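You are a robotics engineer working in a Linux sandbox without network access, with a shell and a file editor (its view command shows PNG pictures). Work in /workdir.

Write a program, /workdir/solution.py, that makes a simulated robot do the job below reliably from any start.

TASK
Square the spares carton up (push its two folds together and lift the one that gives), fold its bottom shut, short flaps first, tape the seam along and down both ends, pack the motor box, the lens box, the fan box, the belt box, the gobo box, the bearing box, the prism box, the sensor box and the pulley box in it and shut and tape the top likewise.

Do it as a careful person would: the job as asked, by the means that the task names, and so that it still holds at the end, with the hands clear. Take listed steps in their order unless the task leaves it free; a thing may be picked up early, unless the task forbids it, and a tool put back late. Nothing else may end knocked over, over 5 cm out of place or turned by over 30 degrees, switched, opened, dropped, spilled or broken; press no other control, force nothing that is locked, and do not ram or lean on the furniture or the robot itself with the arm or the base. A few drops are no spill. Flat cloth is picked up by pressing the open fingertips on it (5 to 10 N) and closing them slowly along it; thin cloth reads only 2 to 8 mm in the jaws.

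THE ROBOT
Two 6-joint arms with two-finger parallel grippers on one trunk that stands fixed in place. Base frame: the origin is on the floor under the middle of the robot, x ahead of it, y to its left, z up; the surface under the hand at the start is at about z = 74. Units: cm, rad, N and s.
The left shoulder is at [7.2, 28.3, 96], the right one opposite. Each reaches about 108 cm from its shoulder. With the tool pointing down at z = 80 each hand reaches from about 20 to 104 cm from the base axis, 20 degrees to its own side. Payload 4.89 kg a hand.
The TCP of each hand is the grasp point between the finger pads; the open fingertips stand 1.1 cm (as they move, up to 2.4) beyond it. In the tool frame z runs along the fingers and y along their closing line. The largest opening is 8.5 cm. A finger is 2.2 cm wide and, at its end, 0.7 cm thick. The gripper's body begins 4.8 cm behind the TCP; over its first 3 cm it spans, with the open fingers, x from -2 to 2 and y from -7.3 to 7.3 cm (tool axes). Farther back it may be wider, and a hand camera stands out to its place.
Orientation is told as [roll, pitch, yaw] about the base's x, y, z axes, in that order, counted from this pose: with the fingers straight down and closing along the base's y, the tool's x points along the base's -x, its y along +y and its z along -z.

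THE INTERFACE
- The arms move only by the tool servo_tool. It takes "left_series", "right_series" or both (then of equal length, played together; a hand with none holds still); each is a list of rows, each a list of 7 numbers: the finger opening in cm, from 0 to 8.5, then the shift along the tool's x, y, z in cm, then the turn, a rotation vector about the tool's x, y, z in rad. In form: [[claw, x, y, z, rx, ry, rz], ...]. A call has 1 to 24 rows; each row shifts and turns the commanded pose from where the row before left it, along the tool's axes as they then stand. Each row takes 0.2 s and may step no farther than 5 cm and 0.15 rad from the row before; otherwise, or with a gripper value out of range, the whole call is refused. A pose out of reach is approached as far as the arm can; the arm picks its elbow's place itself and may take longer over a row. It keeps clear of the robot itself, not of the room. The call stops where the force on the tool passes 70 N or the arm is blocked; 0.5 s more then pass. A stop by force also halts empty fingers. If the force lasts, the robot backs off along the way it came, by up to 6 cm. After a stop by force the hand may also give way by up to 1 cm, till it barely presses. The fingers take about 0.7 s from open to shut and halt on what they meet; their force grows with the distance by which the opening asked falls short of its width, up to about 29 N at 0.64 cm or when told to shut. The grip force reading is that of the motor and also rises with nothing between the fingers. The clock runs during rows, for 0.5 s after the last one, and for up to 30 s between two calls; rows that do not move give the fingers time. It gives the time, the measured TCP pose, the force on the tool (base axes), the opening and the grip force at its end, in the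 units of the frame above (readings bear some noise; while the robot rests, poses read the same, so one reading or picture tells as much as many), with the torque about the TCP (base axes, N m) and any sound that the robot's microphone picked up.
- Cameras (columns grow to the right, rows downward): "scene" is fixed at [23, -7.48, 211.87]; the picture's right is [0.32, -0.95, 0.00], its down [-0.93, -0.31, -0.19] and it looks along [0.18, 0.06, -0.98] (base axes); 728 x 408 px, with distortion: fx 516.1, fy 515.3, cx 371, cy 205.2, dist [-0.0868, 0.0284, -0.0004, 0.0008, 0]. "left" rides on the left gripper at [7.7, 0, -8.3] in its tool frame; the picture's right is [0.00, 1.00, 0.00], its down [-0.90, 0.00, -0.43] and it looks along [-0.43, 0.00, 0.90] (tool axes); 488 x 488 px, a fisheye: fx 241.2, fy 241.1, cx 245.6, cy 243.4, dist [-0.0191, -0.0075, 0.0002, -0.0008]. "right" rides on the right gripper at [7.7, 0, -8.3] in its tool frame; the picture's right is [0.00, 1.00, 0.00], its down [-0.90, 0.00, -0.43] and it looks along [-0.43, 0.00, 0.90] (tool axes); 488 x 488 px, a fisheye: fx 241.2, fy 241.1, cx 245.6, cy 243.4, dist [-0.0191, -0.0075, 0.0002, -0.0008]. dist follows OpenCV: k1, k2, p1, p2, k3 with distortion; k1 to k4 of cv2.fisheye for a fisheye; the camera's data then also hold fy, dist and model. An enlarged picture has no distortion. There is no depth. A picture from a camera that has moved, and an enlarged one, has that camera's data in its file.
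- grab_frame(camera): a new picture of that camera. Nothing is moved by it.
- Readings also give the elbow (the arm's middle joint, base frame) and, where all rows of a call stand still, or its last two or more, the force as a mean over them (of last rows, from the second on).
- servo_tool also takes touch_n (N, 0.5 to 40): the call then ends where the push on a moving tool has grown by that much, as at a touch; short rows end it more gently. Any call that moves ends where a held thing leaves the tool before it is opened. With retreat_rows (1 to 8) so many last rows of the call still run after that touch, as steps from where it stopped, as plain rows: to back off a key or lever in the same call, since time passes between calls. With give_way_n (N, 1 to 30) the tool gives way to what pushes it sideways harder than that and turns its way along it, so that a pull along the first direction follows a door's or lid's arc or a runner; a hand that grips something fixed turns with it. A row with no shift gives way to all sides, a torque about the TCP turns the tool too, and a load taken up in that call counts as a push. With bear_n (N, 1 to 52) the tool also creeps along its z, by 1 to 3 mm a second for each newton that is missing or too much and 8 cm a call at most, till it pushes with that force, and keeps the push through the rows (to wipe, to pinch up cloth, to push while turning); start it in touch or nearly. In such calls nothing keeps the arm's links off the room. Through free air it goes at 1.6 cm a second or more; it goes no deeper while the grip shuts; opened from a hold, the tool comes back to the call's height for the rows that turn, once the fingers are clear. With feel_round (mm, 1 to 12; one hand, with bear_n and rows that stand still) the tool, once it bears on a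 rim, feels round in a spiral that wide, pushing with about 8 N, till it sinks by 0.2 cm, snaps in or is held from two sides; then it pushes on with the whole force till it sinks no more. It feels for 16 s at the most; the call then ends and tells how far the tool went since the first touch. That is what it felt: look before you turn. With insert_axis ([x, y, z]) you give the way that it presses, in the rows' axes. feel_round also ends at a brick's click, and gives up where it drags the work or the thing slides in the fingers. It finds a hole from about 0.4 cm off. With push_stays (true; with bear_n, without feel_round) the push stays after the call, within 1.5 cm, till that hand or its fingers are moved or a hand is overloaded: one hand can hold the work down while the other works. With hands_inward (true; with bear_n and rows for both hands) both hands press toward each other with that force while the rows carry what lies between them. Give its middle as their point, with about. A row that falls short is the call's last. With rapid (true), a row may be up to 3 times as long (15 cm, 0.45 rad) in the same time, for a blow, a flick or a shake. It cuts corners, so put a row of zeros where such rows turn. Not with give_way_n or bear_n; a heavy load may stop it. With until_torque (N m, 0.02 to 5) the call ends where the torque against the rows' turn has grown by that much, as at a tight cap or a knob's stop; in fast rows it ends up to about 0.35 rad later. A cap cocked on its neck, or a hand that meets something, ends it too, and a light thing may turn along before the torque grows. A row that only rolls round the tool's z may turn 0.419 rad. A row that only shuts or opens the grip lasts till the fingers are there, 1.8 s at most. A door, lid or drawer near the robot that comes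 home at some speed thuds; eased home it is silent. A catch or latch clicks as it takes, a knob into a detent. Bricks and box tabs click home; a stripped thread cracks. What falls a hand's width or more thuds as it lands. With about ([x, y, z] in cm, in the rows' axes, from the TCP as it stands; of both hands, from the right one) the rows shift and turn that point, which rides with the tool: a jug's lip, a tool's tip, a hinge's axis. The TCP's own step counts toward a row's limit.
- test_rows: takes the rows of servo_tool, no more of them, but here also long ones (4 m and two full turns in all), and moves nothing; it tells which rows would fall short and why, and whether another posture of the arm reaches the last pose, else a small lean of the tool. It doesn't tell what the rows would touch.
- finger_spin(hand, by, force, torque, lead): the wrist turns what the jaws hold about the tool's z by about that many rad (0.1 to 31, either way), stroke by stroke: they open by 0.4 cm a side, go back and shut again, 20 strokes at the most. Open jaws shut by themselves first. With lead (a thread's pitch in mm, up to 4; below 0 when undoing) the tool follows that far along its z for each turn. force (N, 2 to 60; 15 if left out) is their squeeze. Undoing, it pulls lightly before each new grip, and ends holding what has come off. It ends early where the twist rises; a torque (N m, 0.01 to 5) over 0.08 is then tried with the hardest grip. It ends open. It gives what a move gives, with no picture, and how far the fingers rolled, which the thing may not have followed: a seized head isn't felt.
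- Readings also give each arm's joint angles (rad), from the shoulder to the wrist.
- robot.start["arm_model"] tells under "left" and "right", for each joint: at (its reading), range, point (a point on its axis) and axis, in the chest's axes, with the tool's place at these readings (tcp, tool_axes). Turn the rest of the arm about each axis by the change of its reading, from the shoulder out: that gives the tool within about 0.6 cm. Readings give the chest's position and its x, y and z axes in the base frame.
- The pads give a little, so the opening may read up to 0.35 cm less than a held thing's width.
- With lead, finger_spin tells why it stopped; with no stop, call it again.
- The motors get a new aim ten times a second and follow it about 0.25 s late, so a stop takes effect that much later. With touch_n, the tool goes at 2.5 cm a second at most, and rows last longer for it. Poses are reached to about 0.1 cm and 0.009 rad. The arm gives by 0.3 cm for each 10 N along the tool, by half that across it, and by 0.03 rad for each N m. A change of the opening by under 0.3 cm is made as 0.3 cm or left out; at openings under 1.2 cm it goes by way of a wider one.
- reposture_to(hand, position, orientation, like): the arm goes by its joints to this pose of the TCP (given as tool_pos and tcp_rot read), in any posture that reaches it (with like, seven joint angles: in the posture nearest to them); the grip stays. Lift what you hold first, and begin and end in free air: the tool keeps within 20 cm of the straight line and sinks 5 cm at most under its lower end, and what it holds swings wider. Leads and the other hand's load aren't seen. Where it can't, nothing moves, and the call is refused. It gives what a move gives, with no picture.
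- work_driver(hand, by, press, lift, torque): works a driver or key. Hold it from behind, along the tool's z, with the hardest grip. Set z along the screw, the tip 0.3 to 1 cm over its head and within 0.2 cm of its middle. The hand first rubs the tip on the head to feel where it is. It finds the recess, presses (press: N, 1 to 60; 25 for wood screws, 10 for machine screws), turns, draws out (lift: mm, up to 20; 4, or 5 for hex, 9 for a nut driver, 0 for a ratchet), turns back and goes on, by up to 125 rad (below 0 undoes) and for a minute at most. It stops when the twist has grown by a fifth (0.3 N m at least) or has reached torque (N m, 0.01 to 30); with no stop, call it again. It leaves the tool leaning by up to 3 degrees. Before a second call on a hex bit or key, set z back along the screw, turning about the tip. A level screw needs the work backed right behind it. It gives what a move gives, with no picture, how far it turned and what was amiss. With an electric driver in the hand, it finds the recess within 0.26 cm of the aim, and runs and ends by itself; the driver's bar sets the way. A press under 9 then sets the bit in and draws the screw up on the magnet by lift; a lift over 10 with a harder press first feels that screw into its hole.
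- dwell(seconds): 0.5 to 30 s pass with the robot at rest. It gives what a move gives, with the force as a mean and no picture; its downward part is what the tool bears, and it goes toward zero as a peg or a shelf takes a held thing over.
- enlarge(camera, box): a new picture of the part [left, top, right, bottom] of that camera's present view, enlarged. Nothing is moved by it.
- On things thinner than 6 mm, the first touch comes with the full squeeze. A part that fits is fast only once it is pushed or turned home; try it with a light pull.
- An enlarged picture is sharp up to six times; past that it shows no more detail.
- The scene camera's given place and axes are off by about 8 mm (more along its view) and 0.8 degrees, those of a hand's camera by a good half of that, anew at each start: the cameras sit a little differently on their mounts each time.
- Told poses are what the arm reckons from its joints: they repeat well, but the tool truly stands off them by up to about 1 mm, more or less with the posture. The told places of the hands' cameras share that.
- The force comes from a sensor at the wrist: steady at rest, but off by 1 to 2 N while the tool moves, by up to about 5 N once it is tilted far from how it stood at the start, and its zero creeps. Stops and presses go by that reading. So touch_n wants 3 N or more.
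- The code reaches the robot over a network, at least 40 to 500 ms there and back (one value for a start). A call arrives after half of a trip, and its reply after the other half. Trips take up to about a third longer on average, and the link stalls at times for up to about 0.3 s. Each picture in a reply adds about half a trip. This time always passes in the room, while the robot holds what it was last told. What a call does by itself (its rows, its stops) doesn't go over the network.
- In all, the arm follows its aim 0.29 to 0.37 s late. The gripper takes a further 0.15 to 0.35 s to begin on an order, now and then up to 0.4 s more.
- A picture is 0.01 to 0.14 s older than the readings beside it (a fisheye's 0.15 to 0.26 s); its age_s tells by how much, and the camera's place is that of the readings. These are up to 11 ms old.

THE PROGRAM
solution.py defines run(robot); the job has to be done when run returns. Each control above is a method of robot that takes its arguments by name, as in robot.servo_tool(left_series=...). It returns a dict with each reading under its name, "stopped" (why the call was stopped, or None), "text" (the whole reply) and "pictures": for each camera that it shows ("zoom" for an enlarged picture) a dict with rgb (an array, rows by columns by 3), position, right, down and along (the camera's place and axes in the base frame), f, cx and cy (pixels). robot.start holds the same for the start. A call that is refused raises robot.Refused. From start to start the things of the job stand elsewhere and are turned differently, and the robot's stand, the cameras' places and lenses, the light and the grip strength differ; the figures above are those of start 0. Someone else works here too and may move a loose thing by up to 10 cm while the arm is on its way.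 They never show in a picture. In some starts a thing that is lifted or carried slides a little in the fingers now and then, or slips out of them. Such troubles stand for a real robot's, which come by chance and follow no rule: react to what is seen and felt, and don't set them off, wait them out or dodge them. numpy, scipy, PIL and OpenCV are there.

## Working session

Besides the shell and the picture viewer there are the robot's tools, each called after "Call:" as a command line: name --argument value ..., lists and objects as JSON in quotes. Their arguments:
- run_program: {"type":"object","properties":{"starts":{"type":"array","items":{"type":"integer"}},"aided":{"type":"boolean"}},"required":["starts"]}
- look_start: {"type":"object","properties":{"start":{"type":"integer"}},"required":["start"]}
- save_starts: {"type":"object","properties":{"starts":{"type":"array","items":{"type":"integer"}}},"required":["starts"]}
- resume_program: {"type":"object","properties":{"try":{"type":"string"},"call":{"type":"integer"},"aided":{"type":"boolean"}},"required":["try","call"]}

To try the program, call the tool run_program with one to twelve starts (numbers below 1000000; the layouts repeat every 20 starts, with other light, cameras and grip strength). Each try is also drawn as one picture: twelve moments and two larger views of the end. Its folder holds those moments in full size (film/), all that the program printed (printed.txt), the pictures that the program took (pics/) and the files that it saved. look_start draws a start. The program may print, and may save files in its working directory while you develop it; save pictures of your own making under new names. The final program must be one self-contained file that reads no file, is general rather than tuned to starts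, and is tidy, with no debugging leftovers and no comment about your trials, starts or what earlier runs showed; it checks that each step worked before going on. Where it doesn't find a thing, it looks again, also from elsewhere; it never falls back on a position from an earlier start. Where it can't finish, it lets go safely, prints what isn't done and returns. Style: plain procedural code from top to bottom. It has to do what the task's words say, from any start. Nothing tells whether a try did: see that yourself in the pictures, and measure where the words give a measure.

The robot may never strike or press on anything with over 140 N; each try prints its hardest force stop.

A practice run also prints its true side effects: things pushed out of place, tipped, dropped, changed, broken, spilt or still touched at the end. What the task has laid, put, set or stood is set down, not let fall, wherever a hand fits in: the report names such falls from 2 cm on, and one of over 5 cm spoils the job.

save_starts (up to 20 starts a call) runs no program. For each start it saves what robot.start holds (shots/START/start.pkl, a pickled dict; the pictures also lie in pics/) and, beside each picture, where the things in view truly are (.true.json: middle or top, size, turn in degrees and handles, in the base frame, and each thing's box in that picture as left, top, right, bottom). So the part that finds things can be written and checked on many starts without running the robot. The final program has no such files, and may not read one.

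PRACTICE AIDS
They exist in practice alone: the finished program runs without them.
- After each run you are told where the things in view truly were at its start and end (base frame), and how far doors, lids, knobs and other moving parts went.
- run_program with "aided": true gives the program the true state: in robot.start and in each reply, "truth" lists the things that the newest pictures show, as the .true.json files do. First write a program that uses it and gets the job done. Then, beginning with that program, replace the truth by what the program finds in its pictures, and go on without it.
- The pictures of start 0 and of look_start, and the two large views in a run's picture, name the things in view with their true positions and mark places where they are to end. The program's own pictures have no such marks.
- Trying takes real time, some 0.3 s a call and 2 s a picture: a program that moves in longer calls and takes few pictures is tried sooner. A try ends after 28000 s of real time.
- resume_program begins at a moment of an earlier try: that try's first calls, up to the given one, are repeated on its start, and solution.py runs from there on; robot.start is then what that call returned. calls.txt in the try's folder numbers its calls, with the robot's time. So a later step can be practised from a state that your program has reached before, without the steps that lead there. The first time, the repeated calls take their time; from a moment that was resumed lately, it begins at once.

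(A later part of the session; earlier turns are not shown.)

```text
The carton is packed, and taped at the bottom and the top.

start 707: the program ran to its end; ended at 1222 s after 716 calls; force stops 0; side effects: none; picture: runs/121_start707/film.png
truly, at the start (base frame, cm): spares carton middle [40.5, -7.0, 74.2], turned -79.0 degrees; motor box middle [50.4, 11.2, 75.8], turned 31.0 degrees; spares carton inside top [36.4, -7.8, 81.8], turned -79.0 degrees; lens box middle [59.6, 32.7, 75.6], turned 45.0 degrees; fan box middle [33.6, 31.2, 75.2], turned -156.0 degrees; belt box middle [62.7, 2.6, 75.1], turned 71.0 degrees; gobo box middle [67.2, 21.8, 75.0], turned 51.0 degrees; bearing box middle [29.7, 16.8, 75.4], turned -19.0 degrees; prism box middle [36.6, 14.3, 75.5], turned 58.0 degrees; sensor box middle [48.2, 21.6, 75.0], turned 116.0 degrees; pulley box middle [51.8, 28.3, 75.3], turned 40.0 degrees; spares carton back top flap middle [51.8, -20.1, 75.1], turned to 0.0 degrees (shut 90.0, open 0.0); spares carton front top flap middle [49.0, -5.4, 74.2], turned to 0.0 degrees (shut 90.0, open 0.0); carton leaflet middle [81.7, -8.0, 87.3], turned -86.0 degrees; spares carton left top flap middle [48.0, -2.0, 74.8], turned to 0.0 degrees (shut 90.0, open 0.0); spares carton back wall middle [43.3, -21.7, 75.1], turned to 178.0 degrees (shut 90.0, open 0.0)
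truly, at the end (base frame, cm): spares carton middle [56.3, -6.4, 79.0], turned -55.0 degrees; spares carton right top flap middle [54.2, -17.2, 83.4], turned to 90.0 degrees (shut 90.0, open 0.0); spares carton left top flap middle [46.1, -4.9, 83.4], turned to 90.0 degrees (shut 90.0, open 0.0); spares carton right wall middle [56.5, -20.3, 79.0], turned to 87.5 degrees (shut 90.0, open 0.0); spares carton left wall middle [43.8, -1.9, 79.0], turned to 87.5 degrees (shut 90.0, open 0.0); spares carton back top flap middle [47.2, -13.5, 83.8], turned to 90.3 degrees (shut 90.0, open 0.0); spares carton front top flap middle [53.1, -8.6, 83.8], turned to 90.3 degrees (shut 90.0, open 0.0); red tape gun middle [49.3, -43.5, 76.9], turned 28.0 degrees; spares carton back wall middle [44.0, -15.7, 79.0], turned to 92.5 degrees (shut 90.0, open 0.0); carton leaflet middle [81.7, -8.0, 87.3], turned -86.0 degrees
truly, parts that move: spares carton back top flap turns from 90 (shut) to 0 (open) degrees: 0 at the start, 0 to 90.4 on the way, 90.3 at the end; spares carton front top flap turns from 90 (shut) to 0 (open) degrees: 0 at the start, 0 to 90.3 on the way, 90.3 at the end; spares carton left top flap turns from 90 (shut) to 0 (open) degrees: 0 at the start, 0 to 91.4 on the way, 90 at the end; spares carton back wall turns from 90 (shut) to 0 (open) degrees: 178 at the start, 70.8 to 178 on the way, 92.5 at the end; spares carton left wall turns from 90 (shut) to 0 (open) degrees: 2 at the start, 2 to 109.2 on the way, 87.5 at the end; spares carton right top flap turns from 90 (shut) to 0 (open) degrees: -0 at the start, -0 to 90.6 on the way, 90 at the end; spares carton right wall turns from 90 (shut) to 0 (open) degrees: 2 at the start, 2 to 89.7 on the way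, 87.5 at the end; spares carton back bottom flap turns from 90 (shut) to 0 (open) degrees: 0 at the start, 0 to 90.3 on the way, 90 at the end
The carton is packed, and taped at the bottom and the top.

start 708: the program ran to its end; ended at 1235 s after 722 calls; force stops 0; side effects: none; picture: runs/121_start708/film.png
truly, at the start (base frame, cm): spares carton middle [56.0, -12.5, 74.2], turned -56.0 degrees; motor box middle [53.6, 5.3, 75.8], turned 22.0 degrees; spares carton inside top [52.5, -14.9, 81.8], turned -56.0 degrees; lens box middle [57.5, 33.4, 75.6], turned 26.0 degrees; fan box middle [54.8, 18.3, 75.2], turned 149.0 degrees; belt box middle [72.6, 11.2, 75.1], turned -65.0 degrees; gobo box middle [78.3, 0.5, 75.0], turned 72.0 degrees; bearing box middle [46.5, 9.1, 75.4], turned 140.0 degrees; prism box middle [62.6, 6.3, 75.5], turned -172.0 degrees; sensor box middle [73.2, 24.6, 75.0], turned -26.0 degrees; pulley box middle [47.0, 16.2, 75.3], turned 175.0 degrees; spares carton back bottom flap middle [57.2, -29.8, 75.1], turned to 0.0 degrees (shut 90.0, open 0.0); spares carton back wall middle [64.4, -25.0, 75.1], turned to 178.0 degrees (shut 90.0, open 0.0); spares carton back top flap middle [71.6, -20.1, 75.1], turned to 0.0 degrees (shut 90.0, open 0.0); red tape gun middle [65.2, -54.7, 76.9], turned 13.0 degrees; spares carton front bottom flap middle [48.9, -17.4, 74.2], turned to 0.0 degrees (shut 90.0, open 0.0)
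truly, at the end (base frame, cm): spares carton middle [56.3, -10.5, 79.0], turned -56.0 degrees; spares carton right top flap middle [54.2, -21.2, 83.4], turned to 90.0 degrees (shut 90.0, open 0.0); spares carton left top flap middle [46.1, -8.9, 83.4], turned to 90.0 degrees (shut 90.0, open 0.0); spares carton right wall middle [56.5, -24.3, 79.0], turned to 87.6 degrees (shut 90.0, open 0.0); spares carton left wall middle [43.8, -5.9, 79.0], turned to 87.6 degrees (shut 90.0, open 0.0); spares carton back top flap middle [47.1, -17.5, 83.8], turned to 90.3 degrees (shut 90.0, open 0.0); spares carton front top flap middle [53.2, -12.6, 83.8], turned to 90.3 degrees (shut 90.0, open 0.0); spares carton back wall middle [44.0, -19.7, 79.0], turned to 92.4 degrees (shut 90.0, open 0.0); red tape gun middle [65.2, -54.5, 76.9], turned 14.0 degrees
truly, parts that move: spares carton back bottom flap turns from 90 (shut) to 0 (open) degrees: 0 at the start, -0.1 to 90.3 on the way, 90 at the end; spares carton back wall turns from 90 (shut) to 0 (open) degrees: 178 at the start, 69.9 to 178 on the way, 92.4 at the end; spares carton back top flap turns from 90 (shut) to 0 (open) degrees: 0 at the start, 0 to 90.4 on the way, 90.3 at the end; spares carton front bottom flap turns from 90 (shut) to 0 (open) degrees: 0 at the start, 0 to 90.4 on the way, 90 at the end; spares carton left top flap turns from 90 (shut) to 0 (open) degrees: 0 at the start, 0 to 91.7 on the way, 90 at the end; spares carton front top flap turns from 90 (shut) to 0 (open) degrees: 0 at the start, -0.4 to 90.3 on the way, 90.3 at the end; spares carton left wall turns from 90 (shut) to 0 (open) degrees: 2 at the start, 2 to 110.1 on the way, 87.6 at the end; spares carton left bottom flap turns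 from 90 (shut) to 0 (open) degrees: 0 at the start, 0 to 92.8 on the way, 89.7 at the end
The carton is packed, and taped at the bottom and the top.

start 709: the program ran to its end; ended at 1263 s after 767 calls; force stops 0; side effects: none; picture: runs/121_start709/film.png
truly, at the start (base frame, cm): spares carton middle [51.0, -14.5, 74.2], turned -90.0 degrees; motor box middle [60.5, 3.3, 75.8], turned -61.0 degrees; spares carton inside top [46.8, -14.5, 81.8], turned -90.0 degrees; lens box middle [73.2, 3.4, 75.6], turned 12.0 degrees; fan box middle [70.1, -8.0, 75.2], turned 78.0 degrees; belt box middle [44.0, 7.1, 75.1], turned -100.0 degrees; gobo box middle [52.9, 26.8, 75.0], turned -88.0 degrees; bearing box middle [43.1, 12.5, 75.4], turned 3.0 degrees; prism box middle [54.5, 13.0, 75.5], turned 84.0 degrees; sensor box middle [71.1, 22.5, 75.0], turned 161.0 degrees; pulley box middle [50.8, -0.3, 75.3], turned 55.0 degrees; spares carton back top flap middle [59.6, -29.5, 75.1], turned to 0.0 degrees (shut 90.0, open 0.0); red tape gun middle [54.9, -51.8, 76.9], turned 5.0 degrees; spares carton back wall middle [51.0, -29.5, 75.1], turned to 178.0 degrees (shut 90.0, open 0.0); spares carton back bottom flap middle [42.4, -29.5, 75.1], turned to 0.0 degrees (shut 90.0, open 0.0); spares carton front top flap middle [59.6, -14.5, 74.2], turned to 0.0 degrees (shut 90.0, open 0.0)
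truly, at the end (base frame, cm): spares carton middle [56.4, -10.3, 79.0], turned -55.0 degrees; spares carton right top flap middle [54.3, -21.1, 83.4], turned to 90.0 degrees (shut 90.0, open 0.0); spares carton left top flap middle [46.2, -8.8, 83.4], turned to 90.0 degrees (shut 90.0, open 0.0); spares carton left wall middle [43.9, -5.8, 79.0], turned to 87.5 degrees (shut 90.0, open 0.0); spares carton right wall middle [56.6, -24.2, 79.0], turned to 87.5 degrees (shut 90.0, open 0.0); spares carton back top flap middle [47.3, -17.4, 83.8], turned to 90.3 degrees (shut 90.0, open 0.0); spares carton front top flap middle [53.2, -12.5, 83.8], turned to 90.3 degrees (shut 90.0, open 0.0); spares carton back wall middle [44.1, -19.6, 79.0], turned to 92.5 degrees (shut 90.0, open 0.0); red tape gun middle [54.6, -51.6, 76.9], turned 5.0 degrees; carton leaflet middle [93.9, -20.0, 87.3], turned -90.0 degrees
truly, parts that move: spares carton back top flap turns from 90 (shut) to 0 (open) degrees: 0 at the start, 0 to 90.4 on the way, 90.3 at the end; spares carton back wall turns from 90 (shut) to 0 (open) degrees: 178 at the start, 70.4 to 178 on the way, 92.5 at the end; spares carton back bottom flap turns from 90 (shut) to 0 (open) degrees: 0 at the start, -0.8 to 90.3 on the way, 90 at the end; spares carton front top flap turns from 90 (shut) to 0 (open) degrees: 0 at the start, 0 to 90.3 on the way, 90.3 at the end; spares carton left top flap turns from 90 (shut) to 0 (open) degrees: 0 at the start, 0 to 91.9 on the way, 90 at the end; spares carton left wall turns from 90 (shut) to 0 (open) degrees: 2 at the start, 2 to 109.6 on the way, 87.5 at the end; spares carton left bottom flap turns from 90 (shut) to 0 (open) degrees: 0 at the start, 0 to 92.2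 on the way, 89.7 at the end; spares carton front bottom flap turns from 90 (shut) to 0 (open) degrees: 0 at the start, 0 to 90.4 on the way, 90 at the end
The carton is packed, and taped at the bottom and the top.

start 710: the program ran to its end; ended at 1392 s after 810 calls; force stops 0; side effects: none; picture: runs/121_start710/film.png
truly, at the start (base frame, cm): spares carton middle [54.9, -19.9, 74.2], turned -104.0 degrees; motor box middle [41.2, -1.5, 75.8], turned -105.0 degrees; spares carton inside top [50.8, -18.9, 81.8], turned -104.0 degrees; lens box middle [56.5, 5.6, 75.6], turned -43.0 degrees; fan box middle [50.0, -2.8, 75.2], turned 107.0 degrees; belt box middle [38.0, 8.0, 75.1], turned -134.0 degrees; gobo box middle [64.3, 4.9, 75.0], turned 73.0 degrees; bearing box middle [38.5, 19.0, 75.4], turned 85.0 degrees; prism box middle [48.6, 16.5, 75.5], turned -125.0 degrees; sensor box middle [47.9, 24.5, 75.0], turned 70.0 degrees; pulley box middle [61.6, 21.0, 75.3], turned -163.0 degrees; spares carton back wall middle [51.3, -34.5, 75.1], turned to 178.0 degrees (shut 90.0, open 0.0); spares carton back top flap middle [59.7, -36.5, 75.1], turned to 0.0 degrees (shut 90.0, open 0.0); spares carton back bottom flap middle [42.9, -32.4, 75.1], turned to 0.0 degrees (shut 90.0, open 0.0); spares carton front top flap middle [63.3, -22.0, 74.2], turned to 0.0 degrees (shut 90.0, open 0.0); spares carton left wall middle [55.7, -16.5, 74.8], turned to 2.0 degrees (shut 90.0, open 0.0)
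truly, at the end (base frame, cm): spares carton middle [56.4, -10.6, 79.0], turned -56.0 degrees; spares carton right top flap middle [54.2, -21.3, 83.4], turned to 90.0 degrees (shut 90.0, open 0.0); spares carton left top flap middle [46.3, -8.9, 83.4], turned to 90.0 degrees (shut 90.0, open 0.0); spares carton right wall middle [56.4, -24.4, 79.0], turned to 87.5 degrees (shut 90.0, open 0.0); spares carton left wall middle [44.0, -5.8, 79.0], turned to 87.5 degrees (shut 90.0, open 0.0); spares carton back top flap middle [47.2, -17.5, 83.8], turned to 90.3 degrees (shut 90.0, open 0.0); spares carton front top flap middle [53.3, -12.7, 83.8], turned to 90.3 degrees (shut 90.0, open 0.0); spares carton back wall middle [44.0, -19.6, 79.0], turned to 92.5 degrees (shut 90.0, open 0.0); carton leaflet middle [80.7, -21.0, 87.3], turned -94.0 degrees; red tape gun middle [52.8, -55.7, 76.9], turned 18.0 degrees
truly, parts that move: spares carton back wall turns from 90 (shut) to 0 (open) degrees: 178 at the start, 69.9 to 178 on the way, 92.5 at the end; spares carton back top flap turns from 90 (shut) to 0 (open) degrees: 0 at the start, 0 to 90.4 on the way, 90.3 at the end; spares carton back bottom flap turns from 90 (shut) to 0 (open) degrees: 0 at the start, -0.4 to 90.3 on the way, 90 at the end; spares carton front top flap turns from 90 (shut) to 0 (open) degrees: 0 at the start, 0 to 90.3 on the way, 90.3 at the end; spares carton left wall turns from 90 (shut) to 0 (open) degrees: 2 at the start, 2 to 110.1 on the way, 87.5 at the end; spares carton left bottom flap turns from 90 (shut) to 0 (open) degrees: 0 at the start, 0 to 92.4 on the way, 89.7 at the end; spares carton left top flap turns from 90 (shut) to 0 (open) degrees: 0 at the start, 0 to 91.6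 on the way, 90 at the end; spares carton front bottom flap turns from 90 (shut) to 0 (open) degrees: 0 at the start, 0 to 90.4 on the way, 90 at the end
The carton is packed, and taped at the bottom and the top.

start 711: the program ran to its end; ended at 1329 s after 743 calls; force stops 0; side effects: none; picture: runs/121_start711/film.png
truly, at the start (base frame, cm): spares carton middle [40.1, -27.4, 74.2], turned -56.0 degrees; motor box middle [36.1, -5.7, 75.8], turned -121.0 degrees; spares carton inside top [36.5, -29.7, 81.8], turned -56.0 degrees; lens box middle [65.3, -6.7, 75.6], turned 130.0 degrees; fan box middle [56.4, 1.8, 75.2], turned 169.0 degrees; belt box middle [66.7, 5.2, 75.1], turned 162.0 degrees; gobo box middle [37.3, 15.5, 75.0], turned -40.0 degrees; bearing box middle [46.9, 16.2, 75.4], turned 150.0 degrees; prism box middle [55.8, -17.0, 75.5], turned -173.0 degrees; sensor box middle [50.3, -5.2, 75.0], turned -117.0 degrees; pulley box middle [35.5, 5.4, 75.3], turned 162.0 degrees; spares carton back wall middle [48.4, -39.8, 75.1], turned to 178.0 degrees (shut 90.0, open 0.0); spares carton back bottom flap middle [41.2, -44.6, 75.1], turned to 0.0 degrees (shut 90.0, open 0.0); spares carton back top flap middle [55.5, -35.1, 75.1], turned to 0.0 degrees (shut 90.0, open 0.0); spares carton front bottom flap middle [32.9, -32.1, 74.2], turned to 0.0 degrees (shut 90.0, open 0.0); red tape gun middle [59.6, -63.5, 76.9], turned 26.0 degrees
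truly, at the end (base frame, cm): spares carton middle [56.5, -10.6, 79.0], turned -56.0 degrees; spares carton right top flap middle [54.4, -21.3, 83.4], turned to 89.9 degrees (shut 90.0, open 0.0); spares carton left top flap middle [46.2, -9.0, 83.4], turned to 89.9 degrees (shut 90.0, open 0.0); spares carton right wall middle [56.6, -24.4, 79.0], turned to 88.5 degrees (shut 90.0, open 0.0); spares carton left wall middle [44.0, -5.9, 79.0], turned to 88.5 degrees (shut 90.0, open 0.0); spares carton back top flap middle [47.2, -17.4, 83.8], turned to 90.3 degrees (shut 90.0, open 0.0); spares carton front top flap middle [53.4, -12.8, 83.8], turned to 90.3 degrees (shut 90.0, open 0.0); spares carton back wall middle [44.0, -19.6, 79.0], turned to 91.5 degrees (shut 90.0, open 0.0); carton leaflet middle [85.6, -23.7, 87.3], turned -96.0 degrees; red tape gun middle [59.3, -63.3, 76.9], turned 27.0 degrees
truly, parts that move: spares carton back wall turns from 90 (shut) to 0 (open) degrees: 178 at the start, 69.9 to 178 on the way, 91.5 at the end; spares carton back bottom flap turns from 90 (shut) to 0 (open) degrees: 0 at the start, 0 to 90.3 on the way, 90 at the end; spares carton back top flap turns from 90 (shut) to 0 (open) degrees: 0 at the start, 0 to 90.4 on the way, 90.3 at the end; spares carton front bottom flap turns from 90 (shut) to 0 (open) degrees: 0 at the start, 0 to 90.5 on the way, 90 at the end; spares carton left top flap turns from 90 (shut) to 0 (open) degrees: 0 at the start, 0 to 91.6 on the way, 89.9 at the end; spares carton front top flap turns from 90 (shut) to 0 (open) degrees: 0 at the start, 0 to 90.3 on the way, 90.3 at the end; spares carton left wall turns from 90 (shut) to 0 (open) degrees: 2 at the start, 2 to 110.1 on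 the way, 88.5 at the end; spares carton right top flap turns from 90 (shut) to 0 (open) degrees: -0 at the start, -0 to 90.9 on the way, 89.9 at the end
The carton is packed, and taped at the bottom and the top.
```

```bash
cd /workdir/dev; cat ends.py; echo ------; cat tapes.py; python3 ends.py 121; cp /tmp/m.png /tmp/ends121.png; python3 tapes.py 121; cp /tmp/m.png /tmp/tapes121.png; grep -n -i "force" ../runs/121_start704/calls.txt | head; ls ../runs/121_start704 ../runs/121_start704/film
```

```text
import sys,glob
from PIL import Image, ImageDraw
ds=sorted(glob.glob('/workdir/runs/%s_start*'%sys.argv[1]))
ims=[]
for d in ds:
    f=sorted(glob.glob(d+'/film/*.png'))[-1]
    im=Image.open(f).convert('RGB'); ImageDraw.Draw(im).text((4,4),d.split('_')[-1],fill=(255,255,0)); ims.append(im)
print(ims[0].size)
w,h=ims[0].size; s=480/w; w,h=480,int(h*s); c=3
W=Image.new('RGB',(w*c,h*((len(ims)+c-1)//c)))
for k,i in enumerate(ims): W.paste(i.resize((w,h),Image.LANCZOS),((k%c)*w,(k//c)*h))
W.save('/tmp/m.png')
------
# montage of the is_taped views (last for the bottom, last for the top) of each try in a run
import sys,glob,json,os,numpy as np
from PIL import Image, ImageDraw
rows=[]
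for d in sorted(glob.glob('/workdir/runs/%s_start*'%sys.argv[1])):
    fs=sorted(glob.glob(d+'/pics/*_left.png'),key=lambda f:int(os.path.basename(f).split('_')[0])); pairs=[]
    for f in fs:
        n=int(os.path.basename(f).split('_')[0]); g=d+'/pics/%03d_right.png'%(n+1)
        j=json.load(open(f[:-4]+'.json'))
        if os.path.exists(g) and n>60 and j['position'][2]<103 and j['along'][2]>-0.8 and j['along'][1]<-0.2: pairs.append((f,g,j['position'][2]))
    lo=min(p[2] for p in pairs); bottom=[p for p in pairs if p[2]>lo+4]; top=[p for p in pairs if p[2]<=lo+4]
    print(d[-8:],[os.path.basename(p[0])[:4] for p in bottom],[os.path.basename(p[0])[:4] for p in top])
    rows.append((d[-3:],bottom[-1][:2]+top[-1][:2]))
w,h=200,200; W=Image.new('RGB',(w*8,h*((len(rows)+1)//2)))
for k,(n,fs) in enumerate(rows):
    for i,f in enumerate(fs):
        im=Image.open(f).convert('RGB').crop((130,20,400,290)).resize((w,h),Image.LANCZOS).point(lambda v:int(255*(v/255)**0.75)); ImageDraw.Draw(im).text((3,3),n+' '+('bottom L','bottom R','top L','top R')[i],fill=(255,255,0)); W.paste(im,(((k%2)*4+i)*w,(k//2)*h))
W.save('/tmp/m.png')
(640, 400)
start700 ['369_'] ['812_']
start701 ['404_'] ['814_']
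start702 ['381_'] ['785_']
start703 ['400_'] ['803_']
start704 ['371_'] ['807_']
start705 ['426_'] ['864_']
start706 ['435_'] ['842_']
start707 ['351_'] ['775_']
start708 ['367_'] ['781_']
start709 ['420_'] ['826_']
start710 ['399_'] ['871_']
start711 ['392_'] ['801_']
../runs/121_start704:
calls.txt
film
film.png
pics
printed.txt
solution.py

../runs/121_start704/film:
00_0s.png
01_45s.png
02_85s.png
03_139s.png
04_220s.png
05_310s.png
06_473s.png
07_618s.png
08_761s.png
09_945s.png
10_1106s.png
11_1343s.png
```

View /tmp/ends121.png

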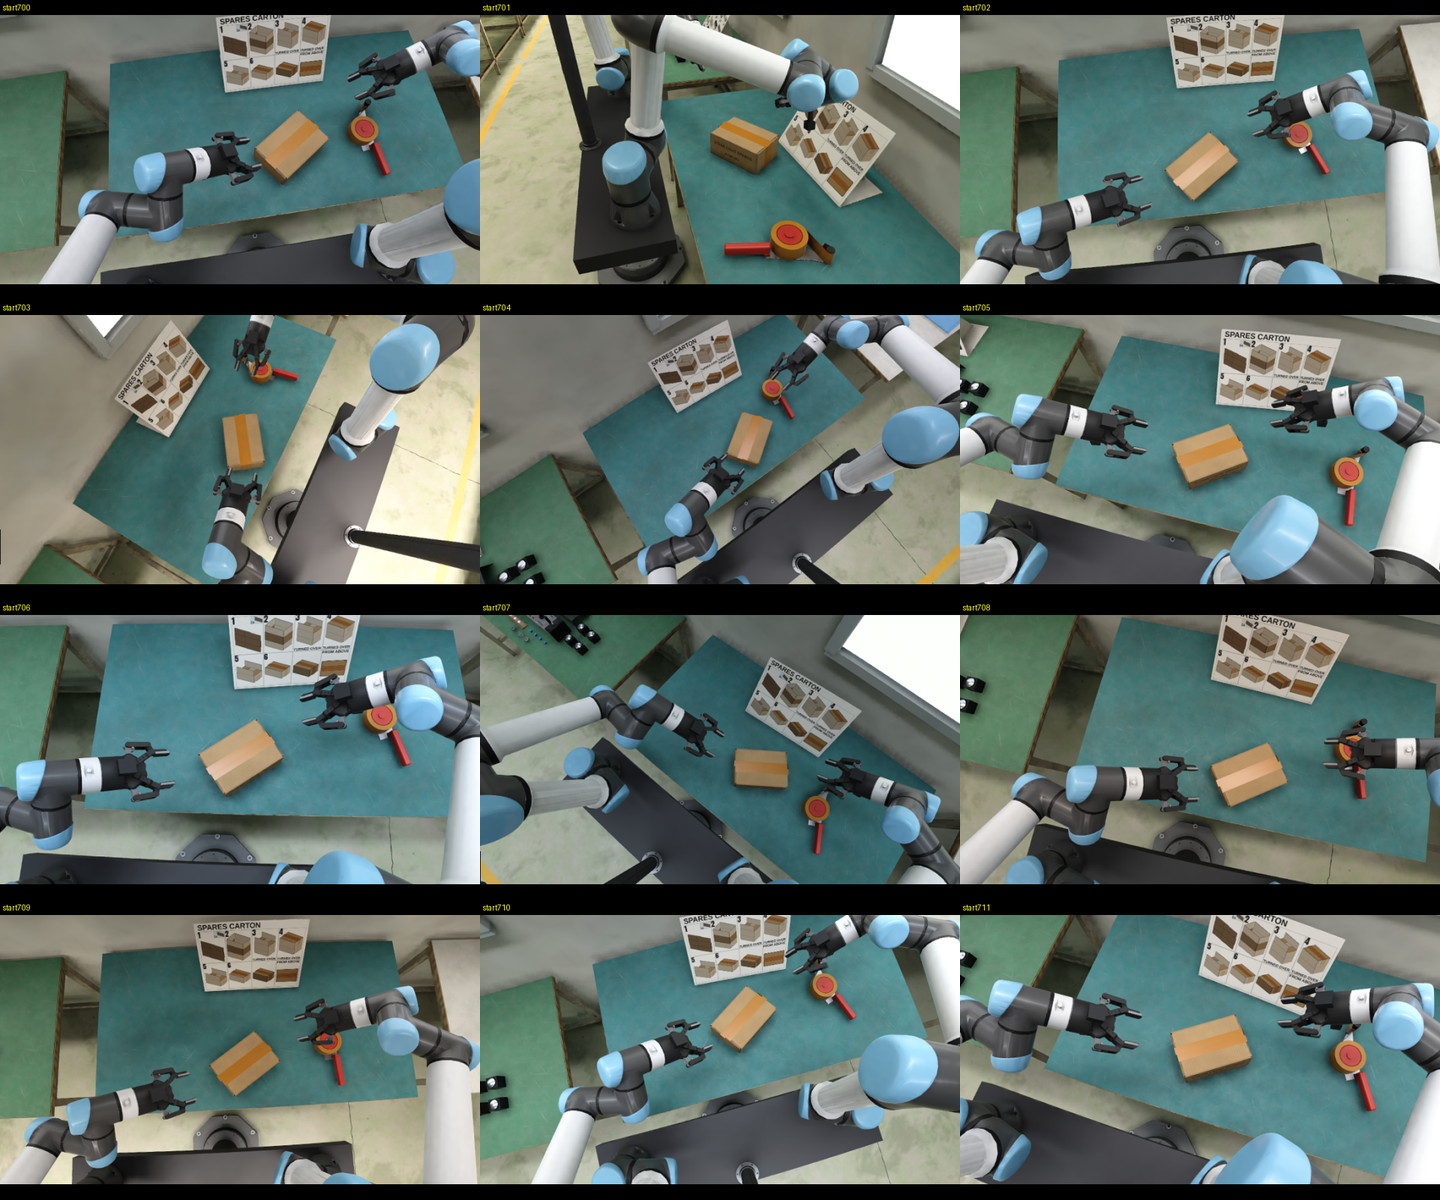

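View /tmp/tapes121.png

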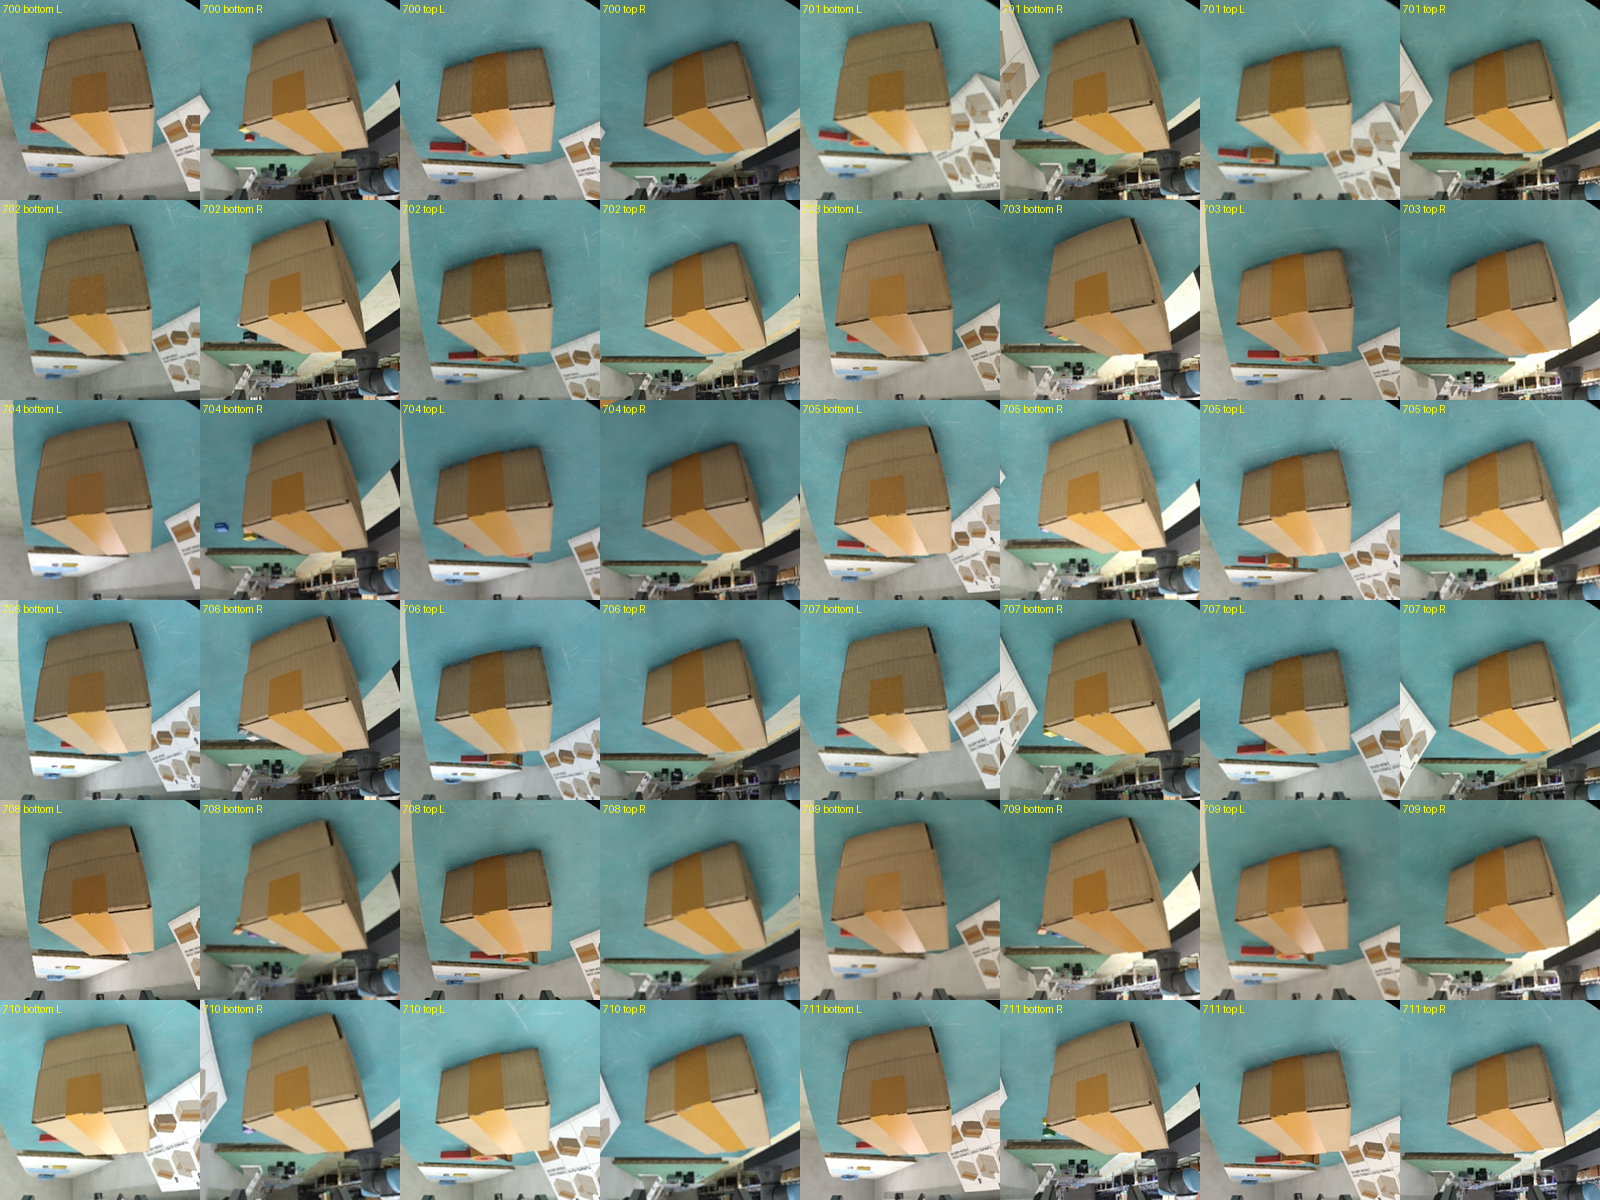

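```bash
cd /workdir/runs; head -5 121_start704/calls.txt | cut -c1-300; echo; for s in 700 701 702 703 704 705 706 707 708 709 710 711; do echo == $s; grep -n -i "held thing\|thud\|passed\|70 N\|blocked\|overload" 121_start$s/calls.txt | cut -c1-260; done
```

```text
1 1.2 s servo_tool
2 3.9 s servo_tool
3 5.2 s dwell
4 5.5 s grab_frame
5 5.9 s grab_frame

== 700
== 701
== 702
== 703
== 704
== 705
== 706
== 707
== 708
== 709
== 710
== 711
```

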